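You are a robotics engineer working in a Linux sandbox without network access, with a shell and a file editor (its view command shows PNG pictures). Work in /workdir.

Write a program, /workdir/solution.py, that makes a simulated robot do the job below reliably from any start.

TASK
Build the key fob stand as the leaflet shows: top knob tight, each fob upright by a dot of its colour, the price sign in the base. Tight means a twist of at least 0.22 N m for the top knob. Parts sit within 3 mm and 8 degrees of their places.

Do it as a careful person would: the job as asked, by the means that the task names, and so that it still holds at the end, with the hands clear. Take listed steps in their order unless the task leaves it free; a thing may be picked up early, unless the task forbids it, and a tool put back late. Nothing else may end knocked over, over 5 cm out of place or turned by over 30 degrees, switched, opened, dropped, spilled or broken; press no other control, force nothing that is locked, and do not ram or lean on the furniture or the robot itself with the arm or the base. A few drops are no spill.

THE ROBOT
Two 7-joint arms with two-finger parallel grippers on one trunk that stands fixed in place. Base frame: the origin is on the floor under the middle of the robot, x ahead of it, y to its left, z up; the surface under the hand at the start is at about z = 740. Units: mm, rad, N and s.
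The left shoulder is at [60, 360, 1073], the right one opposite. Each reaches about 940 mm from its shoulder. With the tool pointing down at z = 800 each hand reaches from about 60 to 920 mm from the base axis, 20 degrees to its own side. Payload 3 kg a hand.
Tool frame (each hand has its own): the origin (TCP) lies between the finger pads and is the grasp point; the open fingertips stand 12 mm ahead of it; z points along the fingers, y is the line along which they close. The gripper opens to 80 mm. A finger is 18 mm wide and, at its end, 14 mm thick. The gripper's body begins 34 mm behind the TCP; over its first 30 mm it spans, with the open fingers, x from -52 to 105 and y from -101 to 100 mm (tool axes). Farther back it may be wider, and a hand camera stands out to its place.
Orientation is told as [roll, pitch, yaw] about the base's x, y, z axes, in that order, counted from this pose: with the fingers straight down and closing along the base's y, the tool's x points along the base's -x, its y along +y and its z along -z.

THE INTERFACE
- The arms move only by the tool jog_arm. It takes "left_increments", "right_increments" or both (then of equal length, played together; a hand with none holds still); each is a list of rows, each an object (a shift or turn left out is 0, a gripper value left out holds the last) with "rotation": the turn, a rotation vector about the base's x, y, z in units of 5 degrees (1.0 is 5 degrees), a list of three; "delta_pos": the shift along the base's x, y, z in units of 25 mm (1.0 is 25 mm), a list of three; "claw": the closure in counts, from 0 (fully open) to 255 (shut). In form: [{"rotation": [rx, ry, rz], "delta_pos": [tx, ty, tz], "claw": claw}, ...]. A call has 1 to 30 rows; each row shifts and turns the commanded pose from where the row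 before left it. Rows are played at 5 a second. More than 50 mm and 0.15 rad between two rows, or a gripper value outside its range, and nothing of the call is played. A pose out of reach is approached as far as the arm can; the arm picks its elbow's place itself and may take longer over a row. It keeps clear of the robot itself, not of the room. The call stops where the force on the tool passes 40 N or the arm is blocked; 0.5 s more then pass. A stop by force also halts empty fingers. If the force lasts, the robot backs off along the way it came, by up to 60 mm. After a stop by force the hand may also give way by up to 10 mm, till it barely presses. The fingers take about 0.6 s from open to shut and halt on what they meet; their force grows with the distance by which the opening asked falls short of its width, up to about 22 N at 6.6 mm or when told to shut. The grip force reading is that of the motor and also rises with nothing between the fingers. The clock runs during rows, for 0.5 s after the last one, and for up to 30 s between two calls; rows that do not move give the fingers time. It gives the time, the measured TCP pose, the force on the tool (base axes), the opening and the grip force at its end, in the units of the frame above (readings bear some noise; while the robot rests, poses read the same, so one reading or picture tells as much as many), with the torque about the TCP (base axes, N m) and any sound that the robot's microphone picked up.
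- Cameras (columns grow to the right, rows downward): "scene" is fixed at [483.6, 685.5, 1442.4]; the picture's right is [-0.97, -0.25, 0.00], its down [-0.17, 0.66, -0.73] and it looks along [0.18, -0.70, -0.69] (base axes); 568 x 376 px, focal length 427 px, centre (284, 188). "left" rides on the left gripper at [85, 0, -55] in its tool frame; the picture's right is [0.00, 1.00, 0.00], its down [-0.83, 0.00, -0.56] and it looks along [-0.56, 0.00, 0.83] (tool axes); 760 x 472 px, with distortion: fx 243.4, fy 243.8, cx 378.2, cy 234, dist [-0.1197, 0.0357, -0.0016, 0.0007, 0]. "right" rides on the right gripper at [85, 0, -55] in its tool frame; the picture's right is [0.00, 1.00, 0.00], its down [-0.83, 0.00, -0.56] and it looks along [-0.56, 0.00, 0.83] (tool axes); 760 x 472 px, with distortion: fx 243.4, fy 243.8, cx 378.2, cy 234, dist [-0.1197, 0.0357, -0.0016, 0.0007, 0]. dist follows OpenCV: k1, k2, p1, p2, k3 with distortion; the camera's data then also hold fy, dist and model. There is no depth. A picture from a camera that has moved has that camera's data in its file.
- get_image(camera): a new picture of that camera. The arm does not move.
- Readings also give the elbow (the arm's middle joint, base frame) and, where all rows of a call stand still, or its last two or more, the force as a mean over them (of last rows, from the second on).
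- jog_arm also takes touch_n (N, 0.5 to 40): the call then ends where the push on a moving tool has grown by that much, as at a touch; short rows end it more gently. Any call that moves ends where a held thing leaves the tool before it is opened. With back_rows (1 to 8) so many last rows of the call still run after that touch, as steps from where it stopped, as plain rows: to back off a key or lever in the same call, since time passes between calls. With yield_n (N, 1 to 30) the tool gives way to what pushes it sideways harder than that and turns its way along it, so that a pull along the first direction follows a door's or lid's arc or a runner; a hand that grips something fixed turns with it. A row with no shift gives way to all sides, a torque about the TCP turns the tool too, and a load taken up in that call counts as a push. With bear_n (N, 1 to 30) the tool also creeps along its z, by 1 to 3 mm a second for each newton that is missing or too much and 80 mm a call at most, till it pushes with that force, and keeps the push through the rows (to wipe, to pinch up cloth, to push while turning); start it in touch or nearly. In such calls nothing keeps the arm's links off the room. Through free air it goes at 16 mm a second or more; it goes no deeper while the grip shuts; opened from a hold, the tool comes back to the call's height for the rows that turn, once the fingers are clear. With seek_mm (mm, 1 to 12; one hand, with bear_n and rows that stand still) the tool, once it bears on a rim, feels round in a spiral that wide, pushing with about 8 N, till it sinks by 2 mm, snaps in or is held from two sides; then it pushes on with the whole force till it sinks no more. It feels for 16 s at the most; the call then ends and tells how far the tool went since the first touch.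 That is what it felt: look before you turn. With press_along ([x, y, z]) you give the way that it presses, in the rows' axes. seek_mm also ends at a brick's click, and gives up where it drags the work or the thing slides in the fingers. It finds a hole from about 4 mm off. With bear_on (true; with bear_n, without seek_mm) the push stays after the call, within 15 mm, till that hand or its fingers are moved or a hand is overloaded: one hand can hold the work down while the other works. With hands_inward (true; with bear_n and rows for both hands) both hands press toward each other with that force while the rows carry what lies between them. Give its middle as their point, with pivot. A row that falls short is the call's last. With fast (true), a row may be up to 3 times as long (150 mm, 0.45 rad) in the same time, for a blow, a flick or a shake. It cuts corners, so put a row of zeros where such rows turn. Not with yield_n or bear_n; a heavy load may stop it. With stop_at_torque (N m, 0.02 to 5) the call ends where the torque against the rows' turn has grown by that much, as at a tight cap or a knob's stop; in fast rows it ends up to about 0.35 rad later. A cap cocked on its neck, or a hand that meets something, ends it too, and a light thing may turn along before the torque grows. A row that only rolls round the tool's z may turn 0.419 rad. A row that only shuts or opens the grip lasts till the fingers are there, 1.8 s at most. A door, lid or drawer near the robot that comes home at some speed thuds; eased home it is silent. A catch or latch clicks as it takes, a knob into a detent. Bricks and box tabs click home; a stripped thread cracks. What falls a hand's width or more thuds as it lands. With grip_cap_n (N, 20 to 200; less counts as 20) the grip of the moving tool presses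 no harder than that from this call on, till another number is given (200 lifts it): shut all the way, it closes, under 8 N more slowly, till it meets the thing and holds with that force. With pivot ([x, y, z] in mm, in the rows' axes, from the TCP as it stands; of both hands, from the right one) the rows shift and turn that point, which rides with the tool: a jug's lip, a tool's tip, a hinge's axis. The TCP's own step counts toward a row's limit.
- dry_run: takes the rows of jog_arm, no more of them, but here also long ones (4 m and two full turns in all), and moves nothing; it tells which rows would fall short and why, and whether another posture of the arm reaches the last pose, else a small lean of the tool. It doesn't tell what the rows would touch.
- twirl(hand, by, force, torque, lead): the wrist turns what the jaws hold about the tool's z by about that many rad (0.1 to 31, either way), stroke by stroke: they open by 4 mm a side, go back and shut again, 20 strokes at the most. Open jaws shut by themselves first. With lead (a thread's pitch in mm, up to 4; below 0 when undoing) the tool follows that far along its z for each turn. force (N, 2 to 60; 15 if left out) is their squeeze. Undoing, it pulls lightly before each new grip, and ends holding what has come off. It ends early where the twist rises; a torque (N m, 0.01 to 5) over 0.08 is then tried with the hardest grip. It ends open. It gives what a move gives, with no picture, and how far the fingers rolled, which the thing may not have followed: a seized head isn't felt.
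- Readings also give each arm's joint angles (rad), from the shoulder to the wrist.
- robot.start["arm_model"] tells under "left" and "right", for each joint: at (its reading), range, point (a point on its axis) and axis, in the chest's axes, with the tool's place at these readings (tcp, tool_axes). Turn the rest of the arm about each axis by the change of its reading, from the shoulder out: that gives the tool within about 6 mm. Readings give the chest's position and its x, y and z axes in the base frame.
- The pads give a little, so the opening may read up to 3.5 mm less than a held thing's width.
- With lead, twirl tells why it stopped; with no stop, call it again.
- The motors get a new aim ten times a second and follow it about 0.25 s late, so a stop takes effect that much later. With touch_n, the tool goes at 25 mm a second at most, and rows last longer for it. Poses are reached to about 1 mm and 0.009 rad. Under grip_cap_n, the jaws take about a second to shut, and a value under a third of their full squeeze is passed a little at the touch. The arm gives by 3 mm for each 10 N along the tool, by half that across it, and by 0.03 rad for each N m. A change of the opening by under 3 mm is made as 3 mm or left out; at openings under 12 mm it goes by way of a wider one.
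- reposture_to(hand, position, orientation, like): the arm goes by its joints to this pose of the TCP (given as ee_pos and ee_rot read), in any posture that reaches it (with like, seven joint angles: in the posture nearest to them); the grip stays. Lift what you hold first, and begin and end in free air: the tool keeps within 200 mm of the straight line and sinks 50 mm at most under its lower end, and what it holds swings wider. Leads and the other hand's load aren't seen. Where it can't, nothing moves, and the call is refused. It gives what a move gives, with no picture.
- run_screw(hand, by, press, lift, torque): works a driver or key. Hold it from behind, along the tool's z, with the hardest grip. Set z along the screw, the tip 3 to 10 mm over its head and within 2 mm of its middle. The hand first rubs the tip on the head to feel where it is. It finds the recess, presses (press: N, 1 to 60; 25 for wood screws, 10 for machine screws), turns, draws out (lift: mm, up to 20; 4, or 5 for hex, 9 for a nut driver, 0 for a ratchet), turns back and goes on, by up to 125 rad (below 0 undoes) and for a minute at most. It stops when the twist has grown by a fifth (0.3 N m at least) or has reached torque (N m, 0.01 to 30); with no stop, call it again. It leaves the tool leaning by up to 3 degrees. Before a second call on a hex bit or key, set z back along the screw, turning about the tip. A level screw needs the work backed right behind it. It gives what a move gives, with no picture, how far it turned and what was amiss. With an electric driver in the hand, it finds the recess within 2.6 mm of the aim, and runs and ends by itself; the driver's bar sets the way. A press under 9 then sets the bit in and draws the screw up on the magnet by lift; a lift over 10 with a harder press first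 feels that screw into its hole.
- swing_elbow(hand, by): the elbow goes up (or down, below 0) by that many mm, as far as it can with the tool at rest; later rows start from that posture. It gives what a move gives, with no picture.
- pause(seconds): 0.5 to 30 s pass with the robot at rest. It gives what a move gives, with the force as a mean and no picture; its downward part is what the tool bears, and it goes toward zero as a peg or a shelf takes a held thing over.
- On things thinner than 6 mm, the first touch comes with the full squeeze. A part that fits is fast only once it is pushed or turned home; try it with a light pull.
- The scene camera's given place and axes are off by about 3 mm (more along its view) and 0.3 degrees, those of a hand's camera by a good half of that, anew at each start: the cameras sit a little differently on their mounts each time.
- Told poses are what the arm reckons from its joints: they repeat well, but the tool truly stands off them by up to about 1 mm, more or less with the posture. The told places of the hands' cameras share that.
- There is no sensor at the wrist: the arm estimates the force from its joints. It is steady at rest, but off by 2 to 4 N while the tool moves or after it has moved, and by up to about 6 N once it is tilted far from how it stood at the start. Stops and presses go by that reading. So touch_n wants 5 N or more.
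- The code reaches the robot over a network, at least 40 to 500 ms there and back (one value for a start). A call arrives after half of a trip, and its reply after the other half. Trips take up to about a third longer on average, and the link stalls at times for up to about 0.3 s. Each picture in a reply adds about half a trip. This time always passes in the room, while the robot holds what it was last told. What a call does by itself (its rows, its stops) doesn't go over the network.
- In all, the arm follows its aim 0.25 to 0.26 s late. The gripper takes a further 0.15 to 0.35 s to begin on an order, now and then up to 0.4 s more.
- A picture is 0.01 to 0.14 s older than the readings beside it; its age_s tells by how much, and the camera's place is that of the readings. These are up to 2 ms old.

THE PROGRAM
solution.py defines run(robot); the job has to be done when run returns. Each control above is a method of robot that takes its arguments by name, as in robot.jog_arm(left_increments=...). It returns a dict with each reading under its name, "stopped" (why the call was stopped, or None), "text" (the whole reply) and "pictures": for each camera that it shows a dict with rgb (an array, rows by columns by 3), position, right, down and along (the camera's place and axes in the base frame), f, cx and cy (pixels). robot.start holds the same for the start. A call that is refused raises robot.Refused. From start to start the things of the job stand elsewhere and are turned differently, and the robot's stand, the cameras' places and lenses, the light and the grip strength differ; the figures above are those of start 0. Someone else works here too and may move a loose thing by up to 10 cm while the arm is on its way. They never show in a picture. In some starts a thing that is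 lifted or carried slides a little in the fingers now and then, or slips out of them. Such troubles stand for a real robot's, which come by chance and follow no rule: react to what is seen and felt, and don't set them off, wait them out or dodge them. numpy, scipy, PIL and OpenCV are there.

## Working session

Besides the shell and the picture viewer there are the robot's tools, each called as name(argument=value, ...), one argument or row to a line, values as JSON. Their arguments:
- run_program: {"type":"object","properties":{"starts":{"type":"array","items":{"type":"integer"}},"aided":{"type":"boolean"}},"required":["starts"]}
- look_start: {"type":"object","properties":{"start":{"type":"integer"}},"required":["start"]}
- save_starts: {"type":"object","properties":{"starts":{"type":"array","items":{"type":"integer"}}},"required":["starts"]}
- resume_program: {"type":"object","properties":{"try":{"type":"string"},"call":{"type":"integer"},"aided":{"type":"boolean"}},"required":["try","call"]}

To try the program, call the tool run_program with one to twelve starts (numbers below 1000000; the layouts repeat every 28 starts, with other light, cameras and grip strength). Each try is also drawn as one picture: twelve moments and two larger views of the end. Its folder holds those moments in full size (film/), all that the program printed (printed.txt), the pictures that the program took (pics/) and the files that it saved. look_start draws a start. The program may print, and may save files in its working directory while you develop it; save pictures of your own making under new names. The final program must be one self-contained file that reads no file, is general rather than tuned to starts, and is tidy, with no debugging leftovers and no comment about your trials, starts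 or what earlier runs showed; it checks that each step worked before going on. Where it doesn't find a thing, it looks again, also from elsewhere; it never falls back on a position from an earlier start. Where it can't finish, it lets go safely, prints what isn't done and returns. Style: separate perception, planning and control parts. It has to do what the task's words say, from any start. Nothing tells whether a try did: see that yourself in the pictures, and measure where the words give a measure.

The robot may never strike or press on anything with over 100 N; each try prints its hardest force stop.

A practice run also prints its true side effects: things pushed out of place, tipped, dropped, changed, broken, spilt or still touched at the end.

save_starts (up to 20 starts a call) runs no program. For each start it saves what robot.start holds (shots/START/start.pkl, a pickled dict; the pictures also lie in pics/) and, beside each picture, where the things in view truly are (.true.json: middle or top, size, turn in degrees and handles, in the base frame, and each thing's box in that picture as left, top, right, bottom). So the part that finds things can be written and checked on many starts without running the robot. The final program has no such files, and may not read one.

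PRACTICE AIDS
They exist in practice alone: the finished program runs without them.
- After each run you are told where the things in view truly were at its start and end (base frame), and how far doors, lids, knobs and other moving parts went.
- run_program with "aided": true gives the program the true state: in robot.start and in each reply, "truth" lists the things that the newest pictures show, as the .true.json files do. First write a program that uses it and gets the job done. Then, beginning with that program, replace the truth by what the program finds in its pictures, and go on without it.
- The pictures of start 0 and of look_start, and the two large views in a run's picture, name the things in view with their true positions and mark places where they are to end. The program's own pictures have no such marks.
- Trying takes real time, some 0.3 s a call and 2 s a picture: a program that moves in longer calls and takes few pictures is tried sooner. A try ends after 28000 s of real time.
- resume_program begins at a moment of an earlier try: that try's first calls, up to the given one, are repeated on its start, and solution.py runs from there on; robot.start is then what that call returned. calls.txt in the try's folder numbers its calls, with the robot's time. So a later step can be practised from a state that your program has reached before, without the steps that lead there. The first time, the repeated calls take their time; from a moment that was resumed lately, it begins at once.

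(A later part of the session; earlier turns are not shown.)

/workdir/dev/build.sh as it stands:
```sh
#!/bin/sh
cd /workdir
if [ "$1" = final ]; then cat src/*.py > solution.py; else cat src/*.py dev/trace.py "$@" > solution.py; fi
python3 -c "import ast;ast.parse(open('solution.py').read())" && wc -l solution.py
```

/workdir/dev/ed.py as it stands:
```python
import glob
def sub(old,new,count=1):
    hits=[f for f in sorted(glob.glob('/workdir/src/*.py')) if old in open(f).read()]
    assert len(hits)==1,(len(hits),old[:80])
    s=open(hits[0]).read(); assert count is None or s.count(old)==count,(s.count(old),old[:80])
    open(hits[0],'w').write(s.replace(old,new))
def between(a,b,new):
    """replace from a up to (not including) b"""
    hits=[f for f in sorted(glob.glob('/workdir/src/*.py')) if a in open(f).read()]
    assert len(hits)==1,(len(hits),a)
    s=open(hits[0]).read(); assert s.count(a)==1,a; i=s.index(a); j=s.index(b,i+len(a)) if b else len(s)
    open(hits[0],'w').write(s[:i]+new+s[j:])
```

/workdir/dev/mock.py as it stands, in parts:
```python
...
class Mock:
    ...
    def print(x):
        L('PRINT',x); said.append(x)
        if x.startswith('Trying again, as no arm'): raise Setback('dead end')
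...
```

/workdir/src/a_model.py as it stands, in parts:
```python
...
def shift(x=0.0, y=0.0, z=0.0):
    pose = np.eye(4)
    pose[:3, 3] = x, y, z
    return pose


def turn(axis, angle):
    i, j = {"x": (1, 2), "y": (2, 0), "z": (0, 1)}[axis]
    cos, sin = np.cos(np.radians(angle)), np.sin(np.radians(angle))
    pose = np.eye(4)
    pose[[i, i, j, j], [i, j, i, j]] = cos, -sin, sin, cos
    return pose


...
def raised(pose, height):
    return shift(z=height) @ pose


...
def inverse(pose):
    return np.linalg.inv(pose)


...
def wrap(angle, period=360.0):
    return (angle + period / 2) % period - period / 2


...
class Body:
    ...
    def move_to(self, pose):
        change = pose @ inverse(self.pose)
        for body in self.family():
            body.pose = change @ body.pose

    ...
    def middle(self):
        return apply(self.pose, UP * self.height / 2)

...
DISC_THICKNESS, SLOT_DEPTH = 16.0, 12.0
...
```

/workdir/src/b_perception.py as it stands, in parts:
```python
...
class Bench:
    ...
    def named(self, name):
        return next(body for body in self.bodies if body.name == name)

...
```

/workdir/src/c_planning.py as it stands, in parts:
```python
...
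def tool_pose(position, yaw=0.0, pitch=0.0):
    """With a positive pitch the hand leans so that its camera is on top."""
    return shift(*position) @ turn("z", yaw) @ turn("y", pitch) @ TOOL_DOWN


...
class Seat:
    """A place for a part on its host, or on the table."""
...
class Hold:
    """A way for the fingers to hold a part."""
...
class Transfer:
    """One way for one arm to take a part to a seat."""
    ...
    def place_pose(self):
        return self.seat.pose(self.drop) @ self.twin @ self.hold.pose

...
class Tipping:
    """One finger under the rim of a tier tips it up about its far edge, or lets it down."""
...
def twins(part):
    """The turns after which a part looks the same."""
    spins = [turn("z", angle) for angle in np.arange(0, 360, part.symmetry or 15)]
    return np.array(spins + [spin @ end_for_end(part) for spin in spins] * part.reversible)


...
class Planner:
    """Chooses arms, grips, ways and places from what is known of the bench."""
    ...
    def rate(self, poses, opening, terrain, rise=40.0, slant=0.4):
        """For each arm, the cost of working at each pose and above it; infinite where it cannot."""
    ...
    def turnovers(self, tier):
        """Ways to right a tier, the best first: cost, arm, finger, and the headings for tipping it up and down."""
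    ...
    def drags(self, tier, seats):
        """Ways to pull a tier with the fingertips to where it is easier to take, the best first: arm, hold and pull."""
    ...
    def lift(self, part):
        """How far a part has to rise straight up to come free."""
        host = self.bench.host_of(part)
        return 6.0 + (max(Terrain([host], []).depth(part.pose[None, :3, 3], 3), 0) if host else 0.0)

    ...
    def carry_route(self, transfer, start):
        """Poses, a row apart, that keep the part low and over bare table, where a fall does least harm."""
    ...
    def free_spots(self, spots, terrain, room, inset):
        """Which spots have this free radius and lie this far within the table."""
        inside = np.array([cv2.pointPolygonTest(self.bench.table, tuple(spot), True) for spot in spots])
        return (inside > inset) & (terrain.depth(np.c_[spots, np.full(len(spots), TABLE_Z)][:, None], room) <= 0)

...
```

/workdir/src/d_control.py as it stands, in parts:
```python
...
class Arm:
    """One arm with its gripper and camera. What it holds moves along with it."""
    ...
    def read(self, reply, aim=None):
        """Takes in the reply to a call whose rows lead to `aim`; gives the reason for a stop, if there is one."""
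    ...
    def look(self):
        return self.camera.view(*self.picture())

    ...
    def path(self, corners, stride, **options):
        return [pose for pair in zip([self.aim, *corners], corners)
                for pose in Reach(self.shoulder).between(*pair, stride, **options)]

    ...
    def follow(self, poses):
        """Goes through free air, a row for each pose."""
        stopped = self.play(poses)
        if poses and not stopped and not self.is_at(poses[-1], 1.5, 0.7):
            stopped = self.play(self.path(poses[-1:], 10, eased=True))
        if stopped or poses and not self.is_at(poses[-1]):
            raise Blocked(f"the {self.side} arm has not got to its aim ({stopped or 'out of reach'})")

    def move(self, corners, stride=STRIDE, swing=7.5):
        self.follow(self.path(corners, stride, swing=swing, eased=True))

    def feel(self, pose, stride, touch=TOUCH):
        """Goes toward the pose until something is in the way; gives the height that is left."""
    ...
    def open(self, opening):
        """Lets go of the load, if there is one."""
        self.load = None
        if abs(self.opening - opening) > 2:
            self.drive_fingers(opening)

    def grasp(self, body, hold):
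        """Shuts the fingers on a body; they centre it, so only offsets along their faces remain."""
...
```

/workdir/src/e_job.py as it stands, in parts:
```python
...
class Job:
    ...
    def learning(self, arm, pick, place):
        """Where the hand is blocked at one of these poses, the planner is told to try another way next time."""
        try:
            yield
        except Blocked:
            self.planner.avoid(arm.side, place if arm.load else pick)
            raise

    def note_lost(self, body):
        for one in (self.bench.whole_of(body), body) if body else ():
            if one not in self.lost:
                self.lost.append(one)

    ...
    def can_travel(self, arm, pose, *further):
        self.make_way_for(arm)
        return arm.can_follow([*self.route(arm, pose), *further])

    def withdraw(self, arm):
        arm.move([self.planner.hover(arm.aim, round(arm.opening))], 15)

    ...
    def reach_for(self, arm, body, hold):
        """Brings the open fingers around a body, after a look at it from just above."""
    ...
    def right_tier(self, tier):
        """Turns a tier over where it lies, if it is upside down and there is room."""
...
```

```bash
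cd /workdir && cat > tmp/e1.py <<'EOF'
exec(open('/workdir/dev/ed.py').read())
between('class Tipping:', 'def twins(part):', '''class Tipping:
    """A tier pivots about its far edge: while low, with its rim on one finger; while steep, pinched by both."""
    PINCH_ANGLES = (38, 51, 64, 77, 90)

    def __init__(self, tier, heading, finger):
        self.tier, self.heading, self.finger, self.radius = tier, heading, finger, tier.solids[0].half[0]

    def tier_pose(self, angle, push=12):
        """The finger pushes the tier along a little, so as not to lose it."""
        ground = shift(*self.tier.middle[:2], self.tier.middle[2] - self.tier.height / 2) @ turn("z", self.heading)
        return ground @ shift(-self.radius - push) @ turn("y", -angle) @ shift(self.radius)

    def grip(self, depth, angle=90, opening=DISC_THICKNESS):
        """The rim lies this far up the lower finger, which meets the tier's axis at this angle."""
        return (shift(self.radius) @ turn("y", angle) @ tool_pose((0, 0, 0), -90 * self.finger)
                @ shift(0, -self.finger * opening / 2, depth - 12))

    def low_way(self):
        """From beside the tier to where the fingers can shut on it."""
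        flat, low, play = np.degrees(np.arcsin(np.array([7, 19, 16]) / self.radius))
        steep = self.PINCH_ANGLES[0]
        stages = (flat, 23, -10), (flat, 23, 5), (low, 90 - steep, 12), (steep - play, 90 - steep, 12)
        return [self.tier_pose(angle, push) @ self.grip(7, angle + lean, 80) for angle, lean, push in stages]

    def steep_way(self):
        return [self.tier_pose(angle) @ self.grip(6) for angle in self.PINCH_ANGLES]


''')
between('    def turnovers(self, tier):', '    def drags(', '''    def turnovers(self, tier):
        """Ways to right a tier, the best first: cost, arm, and how to tip it up and down."""
        terrain, found = self.terrain(tier), []
        tippings = [Tipping(tier, heading, finger) for heading in range(0, 360, 20) for finger in (-1, 1)]
        ways = np.array([one.low_way() + one.steep_way()[2::2] for one in tippings])
        ends, radius = np.array([one.tier_pose(0, 25)[:2, 3] for one in tippings]), round(tippings[0].radius)
        free = self.free_spots(ends, terrain, radius, -radius / 2)
        for side, costs in self.rate(ways, 80, terrain, 20, 0.85).items():
            rated = [(cost, one) for cost, one, room in zip(costs.max(1), tippings, free) if room and cost < np.inf]
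            found += [(first + second - abs(wrap(up.heading - down.heading)) / 200, side, up, down)
                      for (first, up), (second, down) in itertools.product(rated, rated) if up.finger != down.finger]
        return sorted(found, key=lambda way: way[0])

''')
between('    def right_tier(self', '    # ---- handling the stand ----', '''    def right_tier(self, tier):
        """Turns a tier over where it lies, if it is upside down and there is room."""
        for _, side, up, down in self.planner.turnovers(tier)[:60:3] if tier.overturned else ():
            arm, way = self.arms[side], up.low_way() + up.steep_way()[-1:] + down.low_way()[::-1]
            if self.can_travel(arm, *way):
                with self.learning(arm, way[0], way[-1]):
                    self.reach_for(arm, tier, Hold(inverse(tier.pose) @ way[0], 80, shallow=True))
                    self.note_lost(tier)
                    self.turn_over(arm, tier, up, down)
                return True
        return False

    def turn_over(self, arm, tier, up, down):
        """Stands a tier on its edge, takes a deeper hold of it, and lets it down on its other face."""
        rim, hold = (Hold(down.grip(depth), DISC_THICKNESS) for depth in (6, 24))
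        transfer = Transfer(0, arm.side, tier, hold, Seat(None, down.tier_pose(down.PINCH_ANGLES[0])), np.eye(4))
        low_way, steep_way, way_out, end = up.low_way(), up.steep_way(), down.low_way()[::-1], down.tier_pose(0)
        arm.follow(arm.path([raised(pose, 1) for pose in low_way], 5))
        tier.move_to(arm.pose @ inverse(rim.pose))
        arm.grasp(tier, rim)
        arm.follow(arm.path(steep_way, 8))
        arm.open(DISC_THICKNESS + 6)
        arm.feel(tier.pose @ hold.pose, 4)
        arm.grasp(tier, hold)
        arm.move([raised(arm.aim, self.planner.lift(tier))], 6)
        arm.follow(self.planner.carry_route(transfer, arm.aim))
        arm.feel(raised(transfer.place_pose(), -3), 3)
        arm.open(80)
        arm.follow(arm.path([raised(pose, 3) for pose in way_out[1:]], 5))
        tier.move_to(end)
        self.withdraw(arm)

''')
EOF
python3 tmp/e1.py
cat > tmp/code.txt <<'EOF'
job.withdraw(job.arms['right']); job.note_lost(b.named('small tier'))
_g=Arm.grasp
def g(s,*a,_g=_g):
    s.look(); _g(s,*a); s.look()
Arm.grasp=g
EOF
python3 dev/mkresume.py 033_start82 12 "$(cat tmp/code.txt)" "b.named('small tier') in job.seated or _S['n']>100"
```

```text
2427 solution.py
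```

resume_program(
  try="033_start82",
  call=165,
)

```text
start 82: the program ran to its end; ended at 518 s after 73 calls; force stops 0; side effects: none; picture: runs/039_start82/film.png
truly, at the start (base frame, mm): stand base middle [783.0, -149.0, 847.0], turned -107.0 degrees; short sleeve middle [625.0, -117.0, 750.0], turned 84.0 degrees; long sleeve middle [612.0, -207.0, 767.0], turned 72.0 degrees; orange sleeve middle [716.0, 71.0, 762.0], turned 57.0 degrees; large tier middle [882.0, 98.0, 755.0], turned 75.0 degrees; small tier middle [806.0, -350.0, 755.0], turned -80.0 degrees; red key fob middle [586.0, -316.0, 778.0], turned -103.0 degrees; blue key fob middle [572.0, -376.0, 778.0], turned -103.0 degrees; red key fob middle [625.0, -325.0, 778.0], turned -103.0 degrees; blue key fob middle [612.0, -385.0, 778.0], turned -103.0 degrees; red key fob middle [664.0, -333.0, 778.0], turned -103.0 degrees; blue key fob middle [651.0, -394.0, 778.0], turned -103.0 degrees; red key fob middle [703.0, -342.0, 778.0], turned -103.0 degrees; blue key fob middle [690.0, -403.0, 778.0], turned -103.0 degrees; green key fob middle [559.0, -437.0, 778.0], turned -103.0 degrees; green key fob middle [598.0, -446.0, 778.0], turned -103.0 degrees
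truly, at the end (base frame, mm): stand base middle [712.0, -68.0, 847.0], turned -107.0 degrees; long sleeve middle [741.0, -77.0, 841.0], turned 76.0 degrees; orange sleeve middle [716.0, 71.0, 762.0], turned 57.0 degrees; large tier middle [741.0, -77.0, 799.0], turned 73.0 degrees; small tier middle [741.0, -77.0, 883.0], turned -17.0 degrees; red key fob middle [586.0, -316.0, 778.0], turned -103.0 degrees; blue key fob middle [572.0, -376.0, 778.0], turned -103.0 degrees; red key fob middle [625.0, -325.0, 778.0], turned -103.0 degrees; blue key fob middle [612.0, -385.0, 778.0], turned -103.0 degrees; red key fob middle [664.0, -333.0, 778.0], turned -103.0 degrees; blue key fob middle [651.0, -394.0, 778.0], turned -103.0 degrees; red key fob middle [703.0, -342.0, 778.0], turned -103.0 degrees; blue key fob middle [690.0, -403.0, 778.0], turned -103.0 degrees; green key fob middle [559.0, -437.0, 778.0], turned -103.0 degrees; green key fob middle [598.0, -446.0, 778.0], turned -103.0 degrees; green key fob middle [637.0, -454.0, 778.0], turned -103.0 degrees
[70] practice step done
[73] Not done: orange sleeve not in place, knob not in place, red fob not in place, red fob not in place, red fob n
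calls 73 pics 18 sim 518.1 real 159 heard []
```

```bash
cd /workdir && grep -v "pic [0-9]* right\|dry\|fit" runs/039_start82/log.txt | sed -e 's/ q \[.*\] / /' | cut -c1-130 | sed -n '13,42p'
```

```text
  18   411  jog r 30  [ 838.8 -297.7  891.6] [ 0.  14.8 99.5] F [0.3 0.2 1. ] Tz -0.20 w 79.6   
  19   415  jog r 20  [ 842.3 -296.5  806.1] [  23.     0.  -170.1] F [ 0.1 -0.9  0.3] Tz 0.03 w 79.6   
  21   417  jog r 1  [ 841.3 -296.8  806.2] [  23.     0.1 -170.1] F [ 0.2 -0.6  0.3] Tz -0.09 w 79.6   
  22   423   jog r 24 {'touch_n': 6.0} [ 841.6 -296.3  772.9] [  22.8    0.  -170. ] F [-2.1 -1.1  3.9] Tz 0.20 w 79.2   
  22   423  = feel [ 840.2 -295.9  771.2   23.     0.  -169.9] -> 1.67
  23   424  jog r 1  [ 841.6 -296.3  772.9] [  22.7    0.  -170. ] F [-2.1 -1.   3.6] Tz 0.21 w 79.4   
  24   427  jog r 14  [ 843.2 -310.1  812.8] [  52.2   -0.3 -170.2] F [1.3 0.7 0.3] Tz -0.23 w 79.7   
  25   428  jog r 1  [ 842.  -310.3  815.5] [  52.2    0.2 -169.7] F [1.4 0.2 0.3] Tz -0.11 w 79.7   
  27   430  jog r 1  [ 842.5 -311.4  815.9] [  52.2    0.2 -169.8] F [1.5 0.  0.9] Tz -0.03 w 15.5   
  29   435  jog r 17  [ 859.3 -401.7  860.1] [   0.     0.4 -170.1] F [1.3 0.4 4.8] Tz 0.00 w 15.5   
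  30   437  jog r 4  [ 859.2 -401.2  860.1] [   0.2    0.3 -170.2] F [ 1.1 -0.6  8.9] Tz -0.12 w 15.5   
  31   439  jog r 1  [ 859.2 -401.7  860. ] [   0.1    0.3 -170.2] F [0.7 0.5 0.2] Tz -0.16 w 22.3   
  32   440   jog r 5 {'touch_n': 6.0} [ 858.5 -399.2  836.1] [   0.1   -0.2 -170.2] F [0.2 0.2 0.5] Tz -0.14 w 22.3   
  32   440  = feel [ 859.3 -401.3  842.1    0.2    0.3 -170.2] -> -6.00
  34   442  jog r 1  [ 858.9 -399.4  836.6] [   0.2   -0.2 -170.2] F [ 0.6 -0.4  1.4] Tz -0.11 w 16.0   
  36   444  jog r 4  [ 857.9 -399.2  841.5] [   0.1   -0.2 -170.2] F [ 0.3 -0.4 -1.8] Tz -0.09 w 16.0   
  37   452  jog r 30  [ 839.8 -324.4  824.8] [-51.7   1.4  11.4] F [-0.1  0.6 -1. ] Tz 0.05 w 16.0   
  38   453  jog r 1  [ 844.1 -320.1  822.4] [-52.1   0.   10.1] F [ 0.7  0.2 -0.2] Tz -0.12 w 16.0   
  39   455   jog r 7 {'touch_n': 6.0} [ 844.4 -320.4  805.5] [-52.3   0.   10.1] F [1.3 0.4 2.8] Tz -0.27 w 16.0   
  39   455  = feel [ 844.5 -319.9  804.   -52.     0.    10. ] -> 1.46
  40   456  jog r 1  [ 843.9 -320.7  804. ] [-52.1   0.   10. ] F [ 1.1 -0.5  0.7] Tz -0.13 w 79.9   
  41   460  jog r 16  [ 840.9 -295.3  776.2] [-23.1   0.1  10.2] F [ 1.6 -0.8  0.4] Tz -0.21 w 79.9   
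  42   462  jog r 5  [ 840.3 -295.2  800.3] [-23.1   0.2  10.2] F [-0.1 -0.5  0.7] Tz -0.05 w 79.9   
  42   462  > find small tier
  44   466   jog r 12  [ 817.8 -337.7  910.4] [0.  0.1 1.5] F [1.4 0.5 0.3] Tz -0.04 w 79.9   
  47   470   jog r 12  [ 833.2 -363.5  910.3] [ 0.1  0.1 61.7] F [ 0.7 -0.9  0.9] Tz -0.03 w 79.9   
  48   470   search small tier pic 12 2 True [ 845.9 -344.6  755. ] z [0.0, 0.0, 1.0] xz -0.00 None
  48   470  = better_spot [small tier,orange sleeve,knob] -> None
  50   470  = choose -> T(right small tier c0.9 pick[ 845.9 -344.6  772.     0.   -15.    47.9] place[741.5 -77.4 926.4  -0.  -15.
  51   479  jog r 17  [740.8 -77.9 997. ] [  0.1 -15.1  13.6] F [1.7 1.3 0. ] Tz -0.11 w 79.9   
```

```bash
cd /workdir && cat > tmp/e1.py <<'EOF'
exec(open('/workdir/dev/ed.py').read())
sub("@ self.grip(6) for angle","@ self.grip(4) for angle")
sub("for depth in (6, 24))","for depth in (4, 24))")
EOF
python3 tmp/e1.py; nproc; sed -n 1,200p dev/mock.py | cut -c1-220
cat > tmp/code.txt <<'EOF'
job.withdraw(job.arms['right']); job.note_lost(b.named('small tier'))
_t=Planner.turnovers
def tt(s,t,_t=_t):
    W=_t(s,t); W2=[w for w in W if w[2].heading>=160]; print([(round(w[0],1),w[2].heading,w[3].heading) for w in W2[:3]]); return W2
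Planner.turnovers=tt
EOF
python3 dev/mkresume.py 033_start82 12 "$(cat tmp/code.txt)" "not b.named('small tier').overturned or _S['n']>100"
```

```text
2
"""mock.py LAYOUTS [slip probability] [seed]: kinematic stand-in for the robot; the belief is the truth."""
import os,sys
exec(open('/workdir/dev/w.py').read())
from functools import partial
def layout(n):
    if n<12:
        d=pickle.load(open(f'/workdir/data/bench{28+n}.pkl','rb')); b=Bench()
        for x,p in zip(b.bodies,d[0]): x.pose=p
        b.clutter,b.table=d[1],d[2]; return b
    for d in sorted(glob.glob('/workdir/runs/*/states.pkl')):
        name=d.split('/')[-2]
        if int(name.split('start')[1])%28==n and name>'015':
            r=Run(name)
            if len(r.d['states'])>9: return r.bench(9)
class Mock:
    class Refused(Exception): pass
    def __init__(s,n,p,seed):
        s.start=pickle.load(open(f'/workdir/shots/{n}/start.pkl','rb')); s.p=p; s.rng=np.random.default_rng(seed*100+n); s.t=0
        s.pose={k:tool_pose(s.start[k+'_ee_pos']) for k in SH}; s.w={k:80. for k in SH}; s.fuse=None; s.hits=[]; s.fallen={}; s.turns=0
    def reply(s,stopped=None):
        d=dict(stopped=stopped,text='',t=s.t)
        for k,T in s.pose.items():
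            d.update({k+'_ee_pos':T[:3,3],k+'_ee_rot':Rotation.from_matrix((T@TOOL_DOWN)[:3,:3]).as_euler('xyz'),k+'_width':s.w[k],k+'_wrist_torque':[0,0,s.turns*.05],k+'_contact_force':[0,0,0],k+'_joint angles':[0]*7})
        return d
    def inside(s,P,bodies):
        out=[]
        for b in bodies:
            if length(P-b.middle).min()>200: continue
            sc=Scene([b]); l=np.abs(np.einsum('sji,spj->spi',sc.axes,P[None]-sc.centres[:,None])); l[sc.round,:,:2]=length(l[sc.round,:,:2])[...,None]
            if (l<sc.half[:,None]-.3).all(2).any(): out.append(b.name)
        return out+['table']*int(P[:,2].min()<TABLE_Z-.3)
    def land(s,b,bench):
        x,y=b.middle[:2]; h=b.surface(8)[:,2].min()-TABLE_Z; T=Terrain(bench.besides(b),bench.clutter)
        for k in range(500):
            att=turn('z',s.rng.uniform(0,360))
            if b.flat or 'sleeve' in b.name and h>50 and s.rng.random()<.7: att=att@turn('y',90)@turn('z',90*(b.flat and s.rng.random()<.1))
            t=replace(b,pose=shift(*(np.r_[x,y]+s.rng.normal(0,20+k/5,2)))@att@shift(z=-b.height/2)); P=t.surface(6); H=T.depth(P[:,None]*(1,1,0),0)
            if np.ptp(H)<1 and H.max()<770 and cv2.pointPolygonTest(bench.table,tuple(t.middle[:2]),True)>-15: return raised(t.pose,H.max()-P[:,2].min())
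    def jog_arm(s,**k):
        side='left' if 'left_increments' in k else 'right'; job=_S['job']; arm=job.arms[side]; bench=job.bench
        s.turns=s.turns+1 if 'bear_n' in k else 0
        for row in k[side+'_increments']:
            d,r=np.array(row['delta_pos'])*25,np.array(row['rotation'])*5; s.t+=.2
            if length(d)>50 or length(r)>8.59: raise s.Refused('row too long %s %s'%(d,r))
            T=s.pose[side]; T=shift(*T[:3,3]+d)@motion(np.r_[0,0,0,r])@shift(*-T[:3,3])@T
            fam=arm.load.family() if arm.load else []
            rest=[replace(b,pose=s.fallen[b]) if b in s.fallen else b for b in bench.bodies if b not in fam]
            if 'claw' in row:
                s.w[side]=80*(1-row['claw']/255); s.fuse=None
                if row['claw']==255:
                    P=apply(inverse(T),np.vstack([b.surface(1.5) for b in rest if length(b.middle-T[:3,3])<130])); P=P[(np.abs(P-(0,0,1))<(9,40,11)).all(1)]
                    s.w[side]=np.ptp(P[:,1])-.5 if len(P) else 0.
                    if s.rng.random()<s.p: s.fuse=s.rng.integers(6,30)
            elif 'bear_n' not in k:
                hit=s.inside(apply(T,hand_points(round(s.w[side]+1),6)),rest)
                if hit and 'touch_n' in k: s.pose[side]=raised(T,length(d)/2); return s.reply("touch; row's line "+str(hit))
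                if arm.load and 'touch_n' not in k and length(d[:2])>2.5: hit+=['load:'+n for n in s.inside(apply(T@inverse(arm.pose),np.vstack([b.surface(6) for b in fam])),rest)]
                if hit: s.hits.append((_S['n'],hit[0]))
            s.pose[side]=T
            if s.fuse is not None and arm.load and 'touch_n' not in k:
                s.fuse-=1
                if s.fuse<=0:
                    b=arm.load; b.move_to(T@inverse(arm.grip)); s.fuse=None; s.w[side]=0.
                    s.fallen[b]=raised(b.pose,TABLE_Z-b.pose[2,3]) if b is bench.base else s.land(b,bench); return s.reply('left the tool')
        return s.reply()
    def dry_run(s,**k): return dict(text='ok')
    def twirl(s,**k): return s.reply('torque')
    def reposture_to(s,hand,position,**k): s.pose[hand]=tool_pose(position); return s.reply()
os.makedirs('/workdir/runs_mock',exist_ok=True); os.chdir('/workdir/runs_mock')
def fake_survey(self):
    b=layout(N)
    for x,y in zip(self.bench.bodies,b.bodies): x.pose=y.pose
    self.bench.clutter,self.bench.table=b.clutter,b.table
def fake_search(self,body,views,*a):
    if body.flat and .3<abs(body.pose[2,0])<.45: M.fallen[body]=M.land(body,self)
    if body in M.fallen:
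        pose=M.fallen.pop(body)
        if body in self.parts: pose,host=self.resting(body,righted(body,pose),0); self.set_host(body,host)
        body.move_to(pose)
    return True
Job.survey=fake_survey; Bench.search=fake_search; Arm.look=lambda s:None; Bench.refine=lambda *a:True; Bench.sits=lambda *a:True; Bench.grip_seen=lambda s,p,v,g:g
Bench.missing=lambda *a:[]
exec(open('/workdir/dev/trace.py').read())
if __name__=='__main__':
  for N in eval('np.r_[%s]'%sys.argv[1]):
    if layout(N) is None: continue
    M=Mock(N,float(sys.argv[2]) if len(sys.argv)>2 else 0,int(sys.argv[3]) if len(sys.argv)>3 else 0)
    os.makedirs(f'/workdir/runs/mock{N}',exist_ok=True); _log=open(f'/workdir/runs/mock{N}/log.txt','w'); _S.update(n=0,depth=0); said=[]; t0=time.time()
    def print(x):
        L('PRINT',x); said.append(x)
        if x.startswith('Trying again, as no arm'): raise Setback('dead end')
    try: _run(_Spy(M))
    except Exception: builtins.print(traceback.format_exc()[-600:])
    b=_S['job'].bench; pickle.dump(dict(states=[],clutter=b.clutter,table=b.table,end=_state()),open(f'/workdir/runs/mock{N}/states.pkl','wb'))
    txt=open(_log.name).read()
    builtins.print(N,'%.0fs'%(time.time()-t0),'slips',txt.count('has slipped'),'relays',txt.count(' relay'),'stand',txt.count('> shift_stand'),'hits',sorted(set(M.hits))[:5],[x[:70] for x in dict.fromkeys(said) if 'slipp
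2427 solution.py
```

resume_program(
  try="033_start82",
  call=165,
)

```text
start 82: the program ran to its end; ended at 531 s after 76 calls; force stops 0; side effects: none; picture: runs/040_start82/film.png
truly, at the start (base frame, mm): stand base middle [783.0, -149.0, 847.0], turned -107.0 degrees; short sleeve middle [625.0, -117.0, 750.0], turned 84.0 degrees; long sleeve middle [612.0, -207.0, 767.0], turned 72.0 degrees; orange sleeve middle [716.0, 71.0, 762.0], turned 57.0 degrees; large tier middle [882.0, 98.0, 755.0], turned 75.0 degrees; small tier middle [806.0, -350.0, 755.0], turned -80.0 degrees; red key fob middle [586.0, -316.0, 778.0], turned -103.0 degrees; blue key fob middle [572.0, -376.0, 778.0], turned -103.0 degrees; red key fob middle [625.0, -325.0, 778.0], turned -103.0 degrees; blue key fob middle [612.0, -385.0, 778.0], turned -103.0 degrees; red key fob middle [664.0, -333.0, 778.0], turned -103.0 degrees; blue key fob middle [651.0, -394.0, 778.0], turned -103.0 degrees; red key fob middle [703.0, -342.0, 778.0], turned -103.0 degrees; blue key fob middle [690.0, -403.0, 778.0], turned -103.0 degrees; green key fob middle [559.0, -437.0, 778.0], turned -103.0 degrees; green key fob middle [598.0, -446.0, 778.0], turned -103.0 degrees
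truly, at the end (base frame, mm): stand base middle [712.0, -68.0, 847.0], turned -107.0 degrees; long sleeve middle [741.0, -77.0, 841.0], turned 76.0 degrees; orange sleeve middle [716.0, 71.0, 762.0], turned 57.0 degrees; large tier middle [740.0, -77.0, 799.0], turned 73.0 degrees; small tier middle [803.0, -294.0, 755.0], turned -122.0 degrees; red key fob middle [586.0, -316.0, 778.0], turned -103.0 degrees; blue key fob middle [572.0, -376.0, 778.0], turned -103.0 degrees; red key fob middle [625.0, -325.0, 778.0], turned -103.0 degrees; blue key fob middle [612.0, -385.0, 778.0], turned -103.0 degrees; red key fob middle [664.0, -333.0, 778.0], turned -103.0 degrees; blue key fob middle [651.0, -394.0, 778.0], turned -103.0 degrees; red key fob middle [703.0, -342.0, 778.0], turned -103.0 degrees; blue key fob middle [690.0, -403.0, 778.0], turned -103.0 degrees; green key fob middle [559.0, -437.0, 778.0], turned -103.0 degrees; green key fob middle [598.0, -446.0, 778.0], turned -103.0 degrees; green key fob middle [637.0, -454.0, 778.0], turned -103.0 degrees
[17] []
[17] []
[17] [(np.float64(4.2), 280, 140), (np.float64(5.0), 240, 140), (np.float64(5.6), 280, 120)]
[17] []
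[17] [(np.float64(3.6), 280, 140), (np.float64(3.7), 260, 140), (np.float64(9.0), 240, 140)]
[17] []
[17] []
[17] []
[17] []
[17] []
[17] []
[17] []
[45] [(np.float64(3.6), 280, 140), (np.float64(3.7), 260, 140), (np.float64(5.9), 240, 140)]
[74] practice step done
[76] Not done: small tier not in place, orange sleeve not in place, knob not in place, red fob not in place, red fo
calls 76 pics 14 sim 530.8 real 171 heard []
```

```bash
cd /workdir && grep -v "pic [0-9]* right\|dry\|fit" runs/040_start82/log.txt | sed -e 's/ q \[.*\] / /' | cut -c1-120 | awk '$1>=50 && $1<=74' | head -30; (python3 dev/mock.py 8,26 0.05 > tmp/mock1.txt 2>&1 &) ; (python3 dev/mock.py 3,5 0.05 > tmp/mock2.txt 2>&1 &) ; awk 'length>120{print FILENAME": "FNR}' src/*.py; python3 -m pyflakes solution.py 2>&1 | head; sleep 400; cat tmp/mock1.txt tmp/mock2.txt
```

```text
  50   481   jog r 24 {'touch_n': 6.0} [ 799.8 -311.7  772.8] [22.7  0.1 10.2] F [-1.2  0.3  3.9] Tz -0.04 w 79.6   
  50   481  = feel [ 799.  -311.   771.2   23.     0.    10.1] -> 1.57
  51   482  jog r 1  [ 799.8 -311.7  772.8] [22.7  0.1 10.1] F [-1.1  0.2  3.6] Tz -0.04 w 79.6   
  52   485  jog r 14  [ 795.2 -296.1  813.4] [52.3 -0.2  9.8] F [ 2.   0.4 -2. ] Tz 0.05 w 79.9   
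  53   486  jog r 1  [ 796.7 -296.9  815.5] [52.3 -0.2  9.8] F [ 1.8  0.4 -1.6] Tz 0.09 w 79.9   
  54   488  jog r 1  [ 796.3 -296.4  815.4] [51.9  0.   9.8] F [ 1.1  0.4 -0.5] Tz 0.15 w 15.5   
  55   492  jog r 17  [ 781.2 -206.7  860.5] [0.5 0.2 9.9] F [0.3 1.3 2.2] Tz -0.10 w 15.3   
  56   493  jog r 1  [ 780.7 -205.7  860.5] [-0.1  0.  10. ] F [1.1 1.9 5.2] Tz 0.08 w 15.3   
  57   495  jog r 1  [ 780.6 -205.8  860.4] [-0.1  0.  10. ] F [0.9 1.1 0.4] Tz 0.08 w 22.3   
  58   496   jog r 5 {'touch_n': 6.0} [ 780.2 -206.   837.8] [-0.6  0.  10. ] F [1.8 0.3 1.9] Tz -0.09 w 22.3   
  58   496  = feel [ 780.7 -205.7  840.5   -0.1    0.    10. ] -> -2.70
  59   498  jog r 1  [ 780.3 -206.   837.9] [-0.6  0.  10. ] F [2.1 0.3 2.4] Tz -0.12 w 16.0   
  60   499  jog r 4  [ 780.  -206.   843.1] [-0.6 -0.1 10. ] F [ 1.6 -0.9  0.9] Tz -0.01 w 16.0   
  61   503  jog r 14  [ 790.1 -277.9  822.5] [-51.8   0.2  49.6] F [ 1.3 -1.   0.4] Tz 0.15 w 16.0   
  62   506   jog r 7 {'touch_n': 6.0} [ 789.3 -277.5  806.2] [-52.3   0.1  49.9] F [2.2 0.4 1.7] Tz -0.18 w 16.0 stopped
  63   507   jog r 1  [ 789.3 -277.6  807.9] [-52.2   0.1  49.9] F [2.3 0.2 0.1] Tz -0.23 w 16.0   
  64   508   jog r 2 {'touch_n': 6.0} [ 789.3 -277.6  806.1] [-52.3  -0.1  49.8] F [ 0.8 -0.2  4.3] Tz -0.09 w 16.0   
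  64   508  = feel [ 789.2 -277.4  803.9  -52.     0.    50. ] -> 2.16
  65   510  jog r 1  [ 789.3 -277.6  805.7] [-52.3  -0.1  49.8] F [ 1.8 -0.4  0.1] Tz 0.08 w 79.7   
  66   514  jog r 15  [ 770.2 -261.7  774.3] [-22.6  -0.1  50.4] F [ 1.5 -0.7 -1.3] Tz -0.16 w 79.7   
  67   515  jog r 1  [ 770.1 -261.3  776.4] [-22.9   0.1  49.9] F [ 0.3 -0.9 -0.8] Tz -0.02 w 79.7   
  68   517  jog r 6  [ 770.2 -262.2  816.8] [-22.8   0.1  49.9] F [-0.6  0.5  0.3] Tz -0.03 w 79.7   
  68   517  > find small tier
  70   521   jog r 16  [ 773.6 -291.6  910.5] [ 0.1 -0.2  5.7] F [ 0.  -1.1  0.2] Tz 0.05 w 79.7   
  73   525   jog r 11  [ 791.  -315.8  910.4] [ 0.   0.1 65.6] F [ 1.7  0.6 -0.7] Tz -0.18 w 79.7   
  74   525   search small tier pic 14 2 True [ 804.5 -294.2  755. ] z [0.0, 0.0, 1.0] xz -0.00 None
  74   525  PRINT practice step done
  74   525  > finish
src/b_perception.py: 431
python3.13: No module named pyflakes
8 171s slips 0 relays 0 stand 4 hits [] []
26 35s slips 0 relays 0 stand 1 hits [] ['Trying again, as no arm can take the large tier to its place.', 'Stopped, as dead end.', 'Not done: large tier not in place, long sleeve not in place, small tie']
3 162s slips 1 relays 0 stand 4 hits [(255, 'knob')] []
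5 223s slips 2 relays 1 stand 6 hits [(322, 'sign'), (342, 'sign')] []
```

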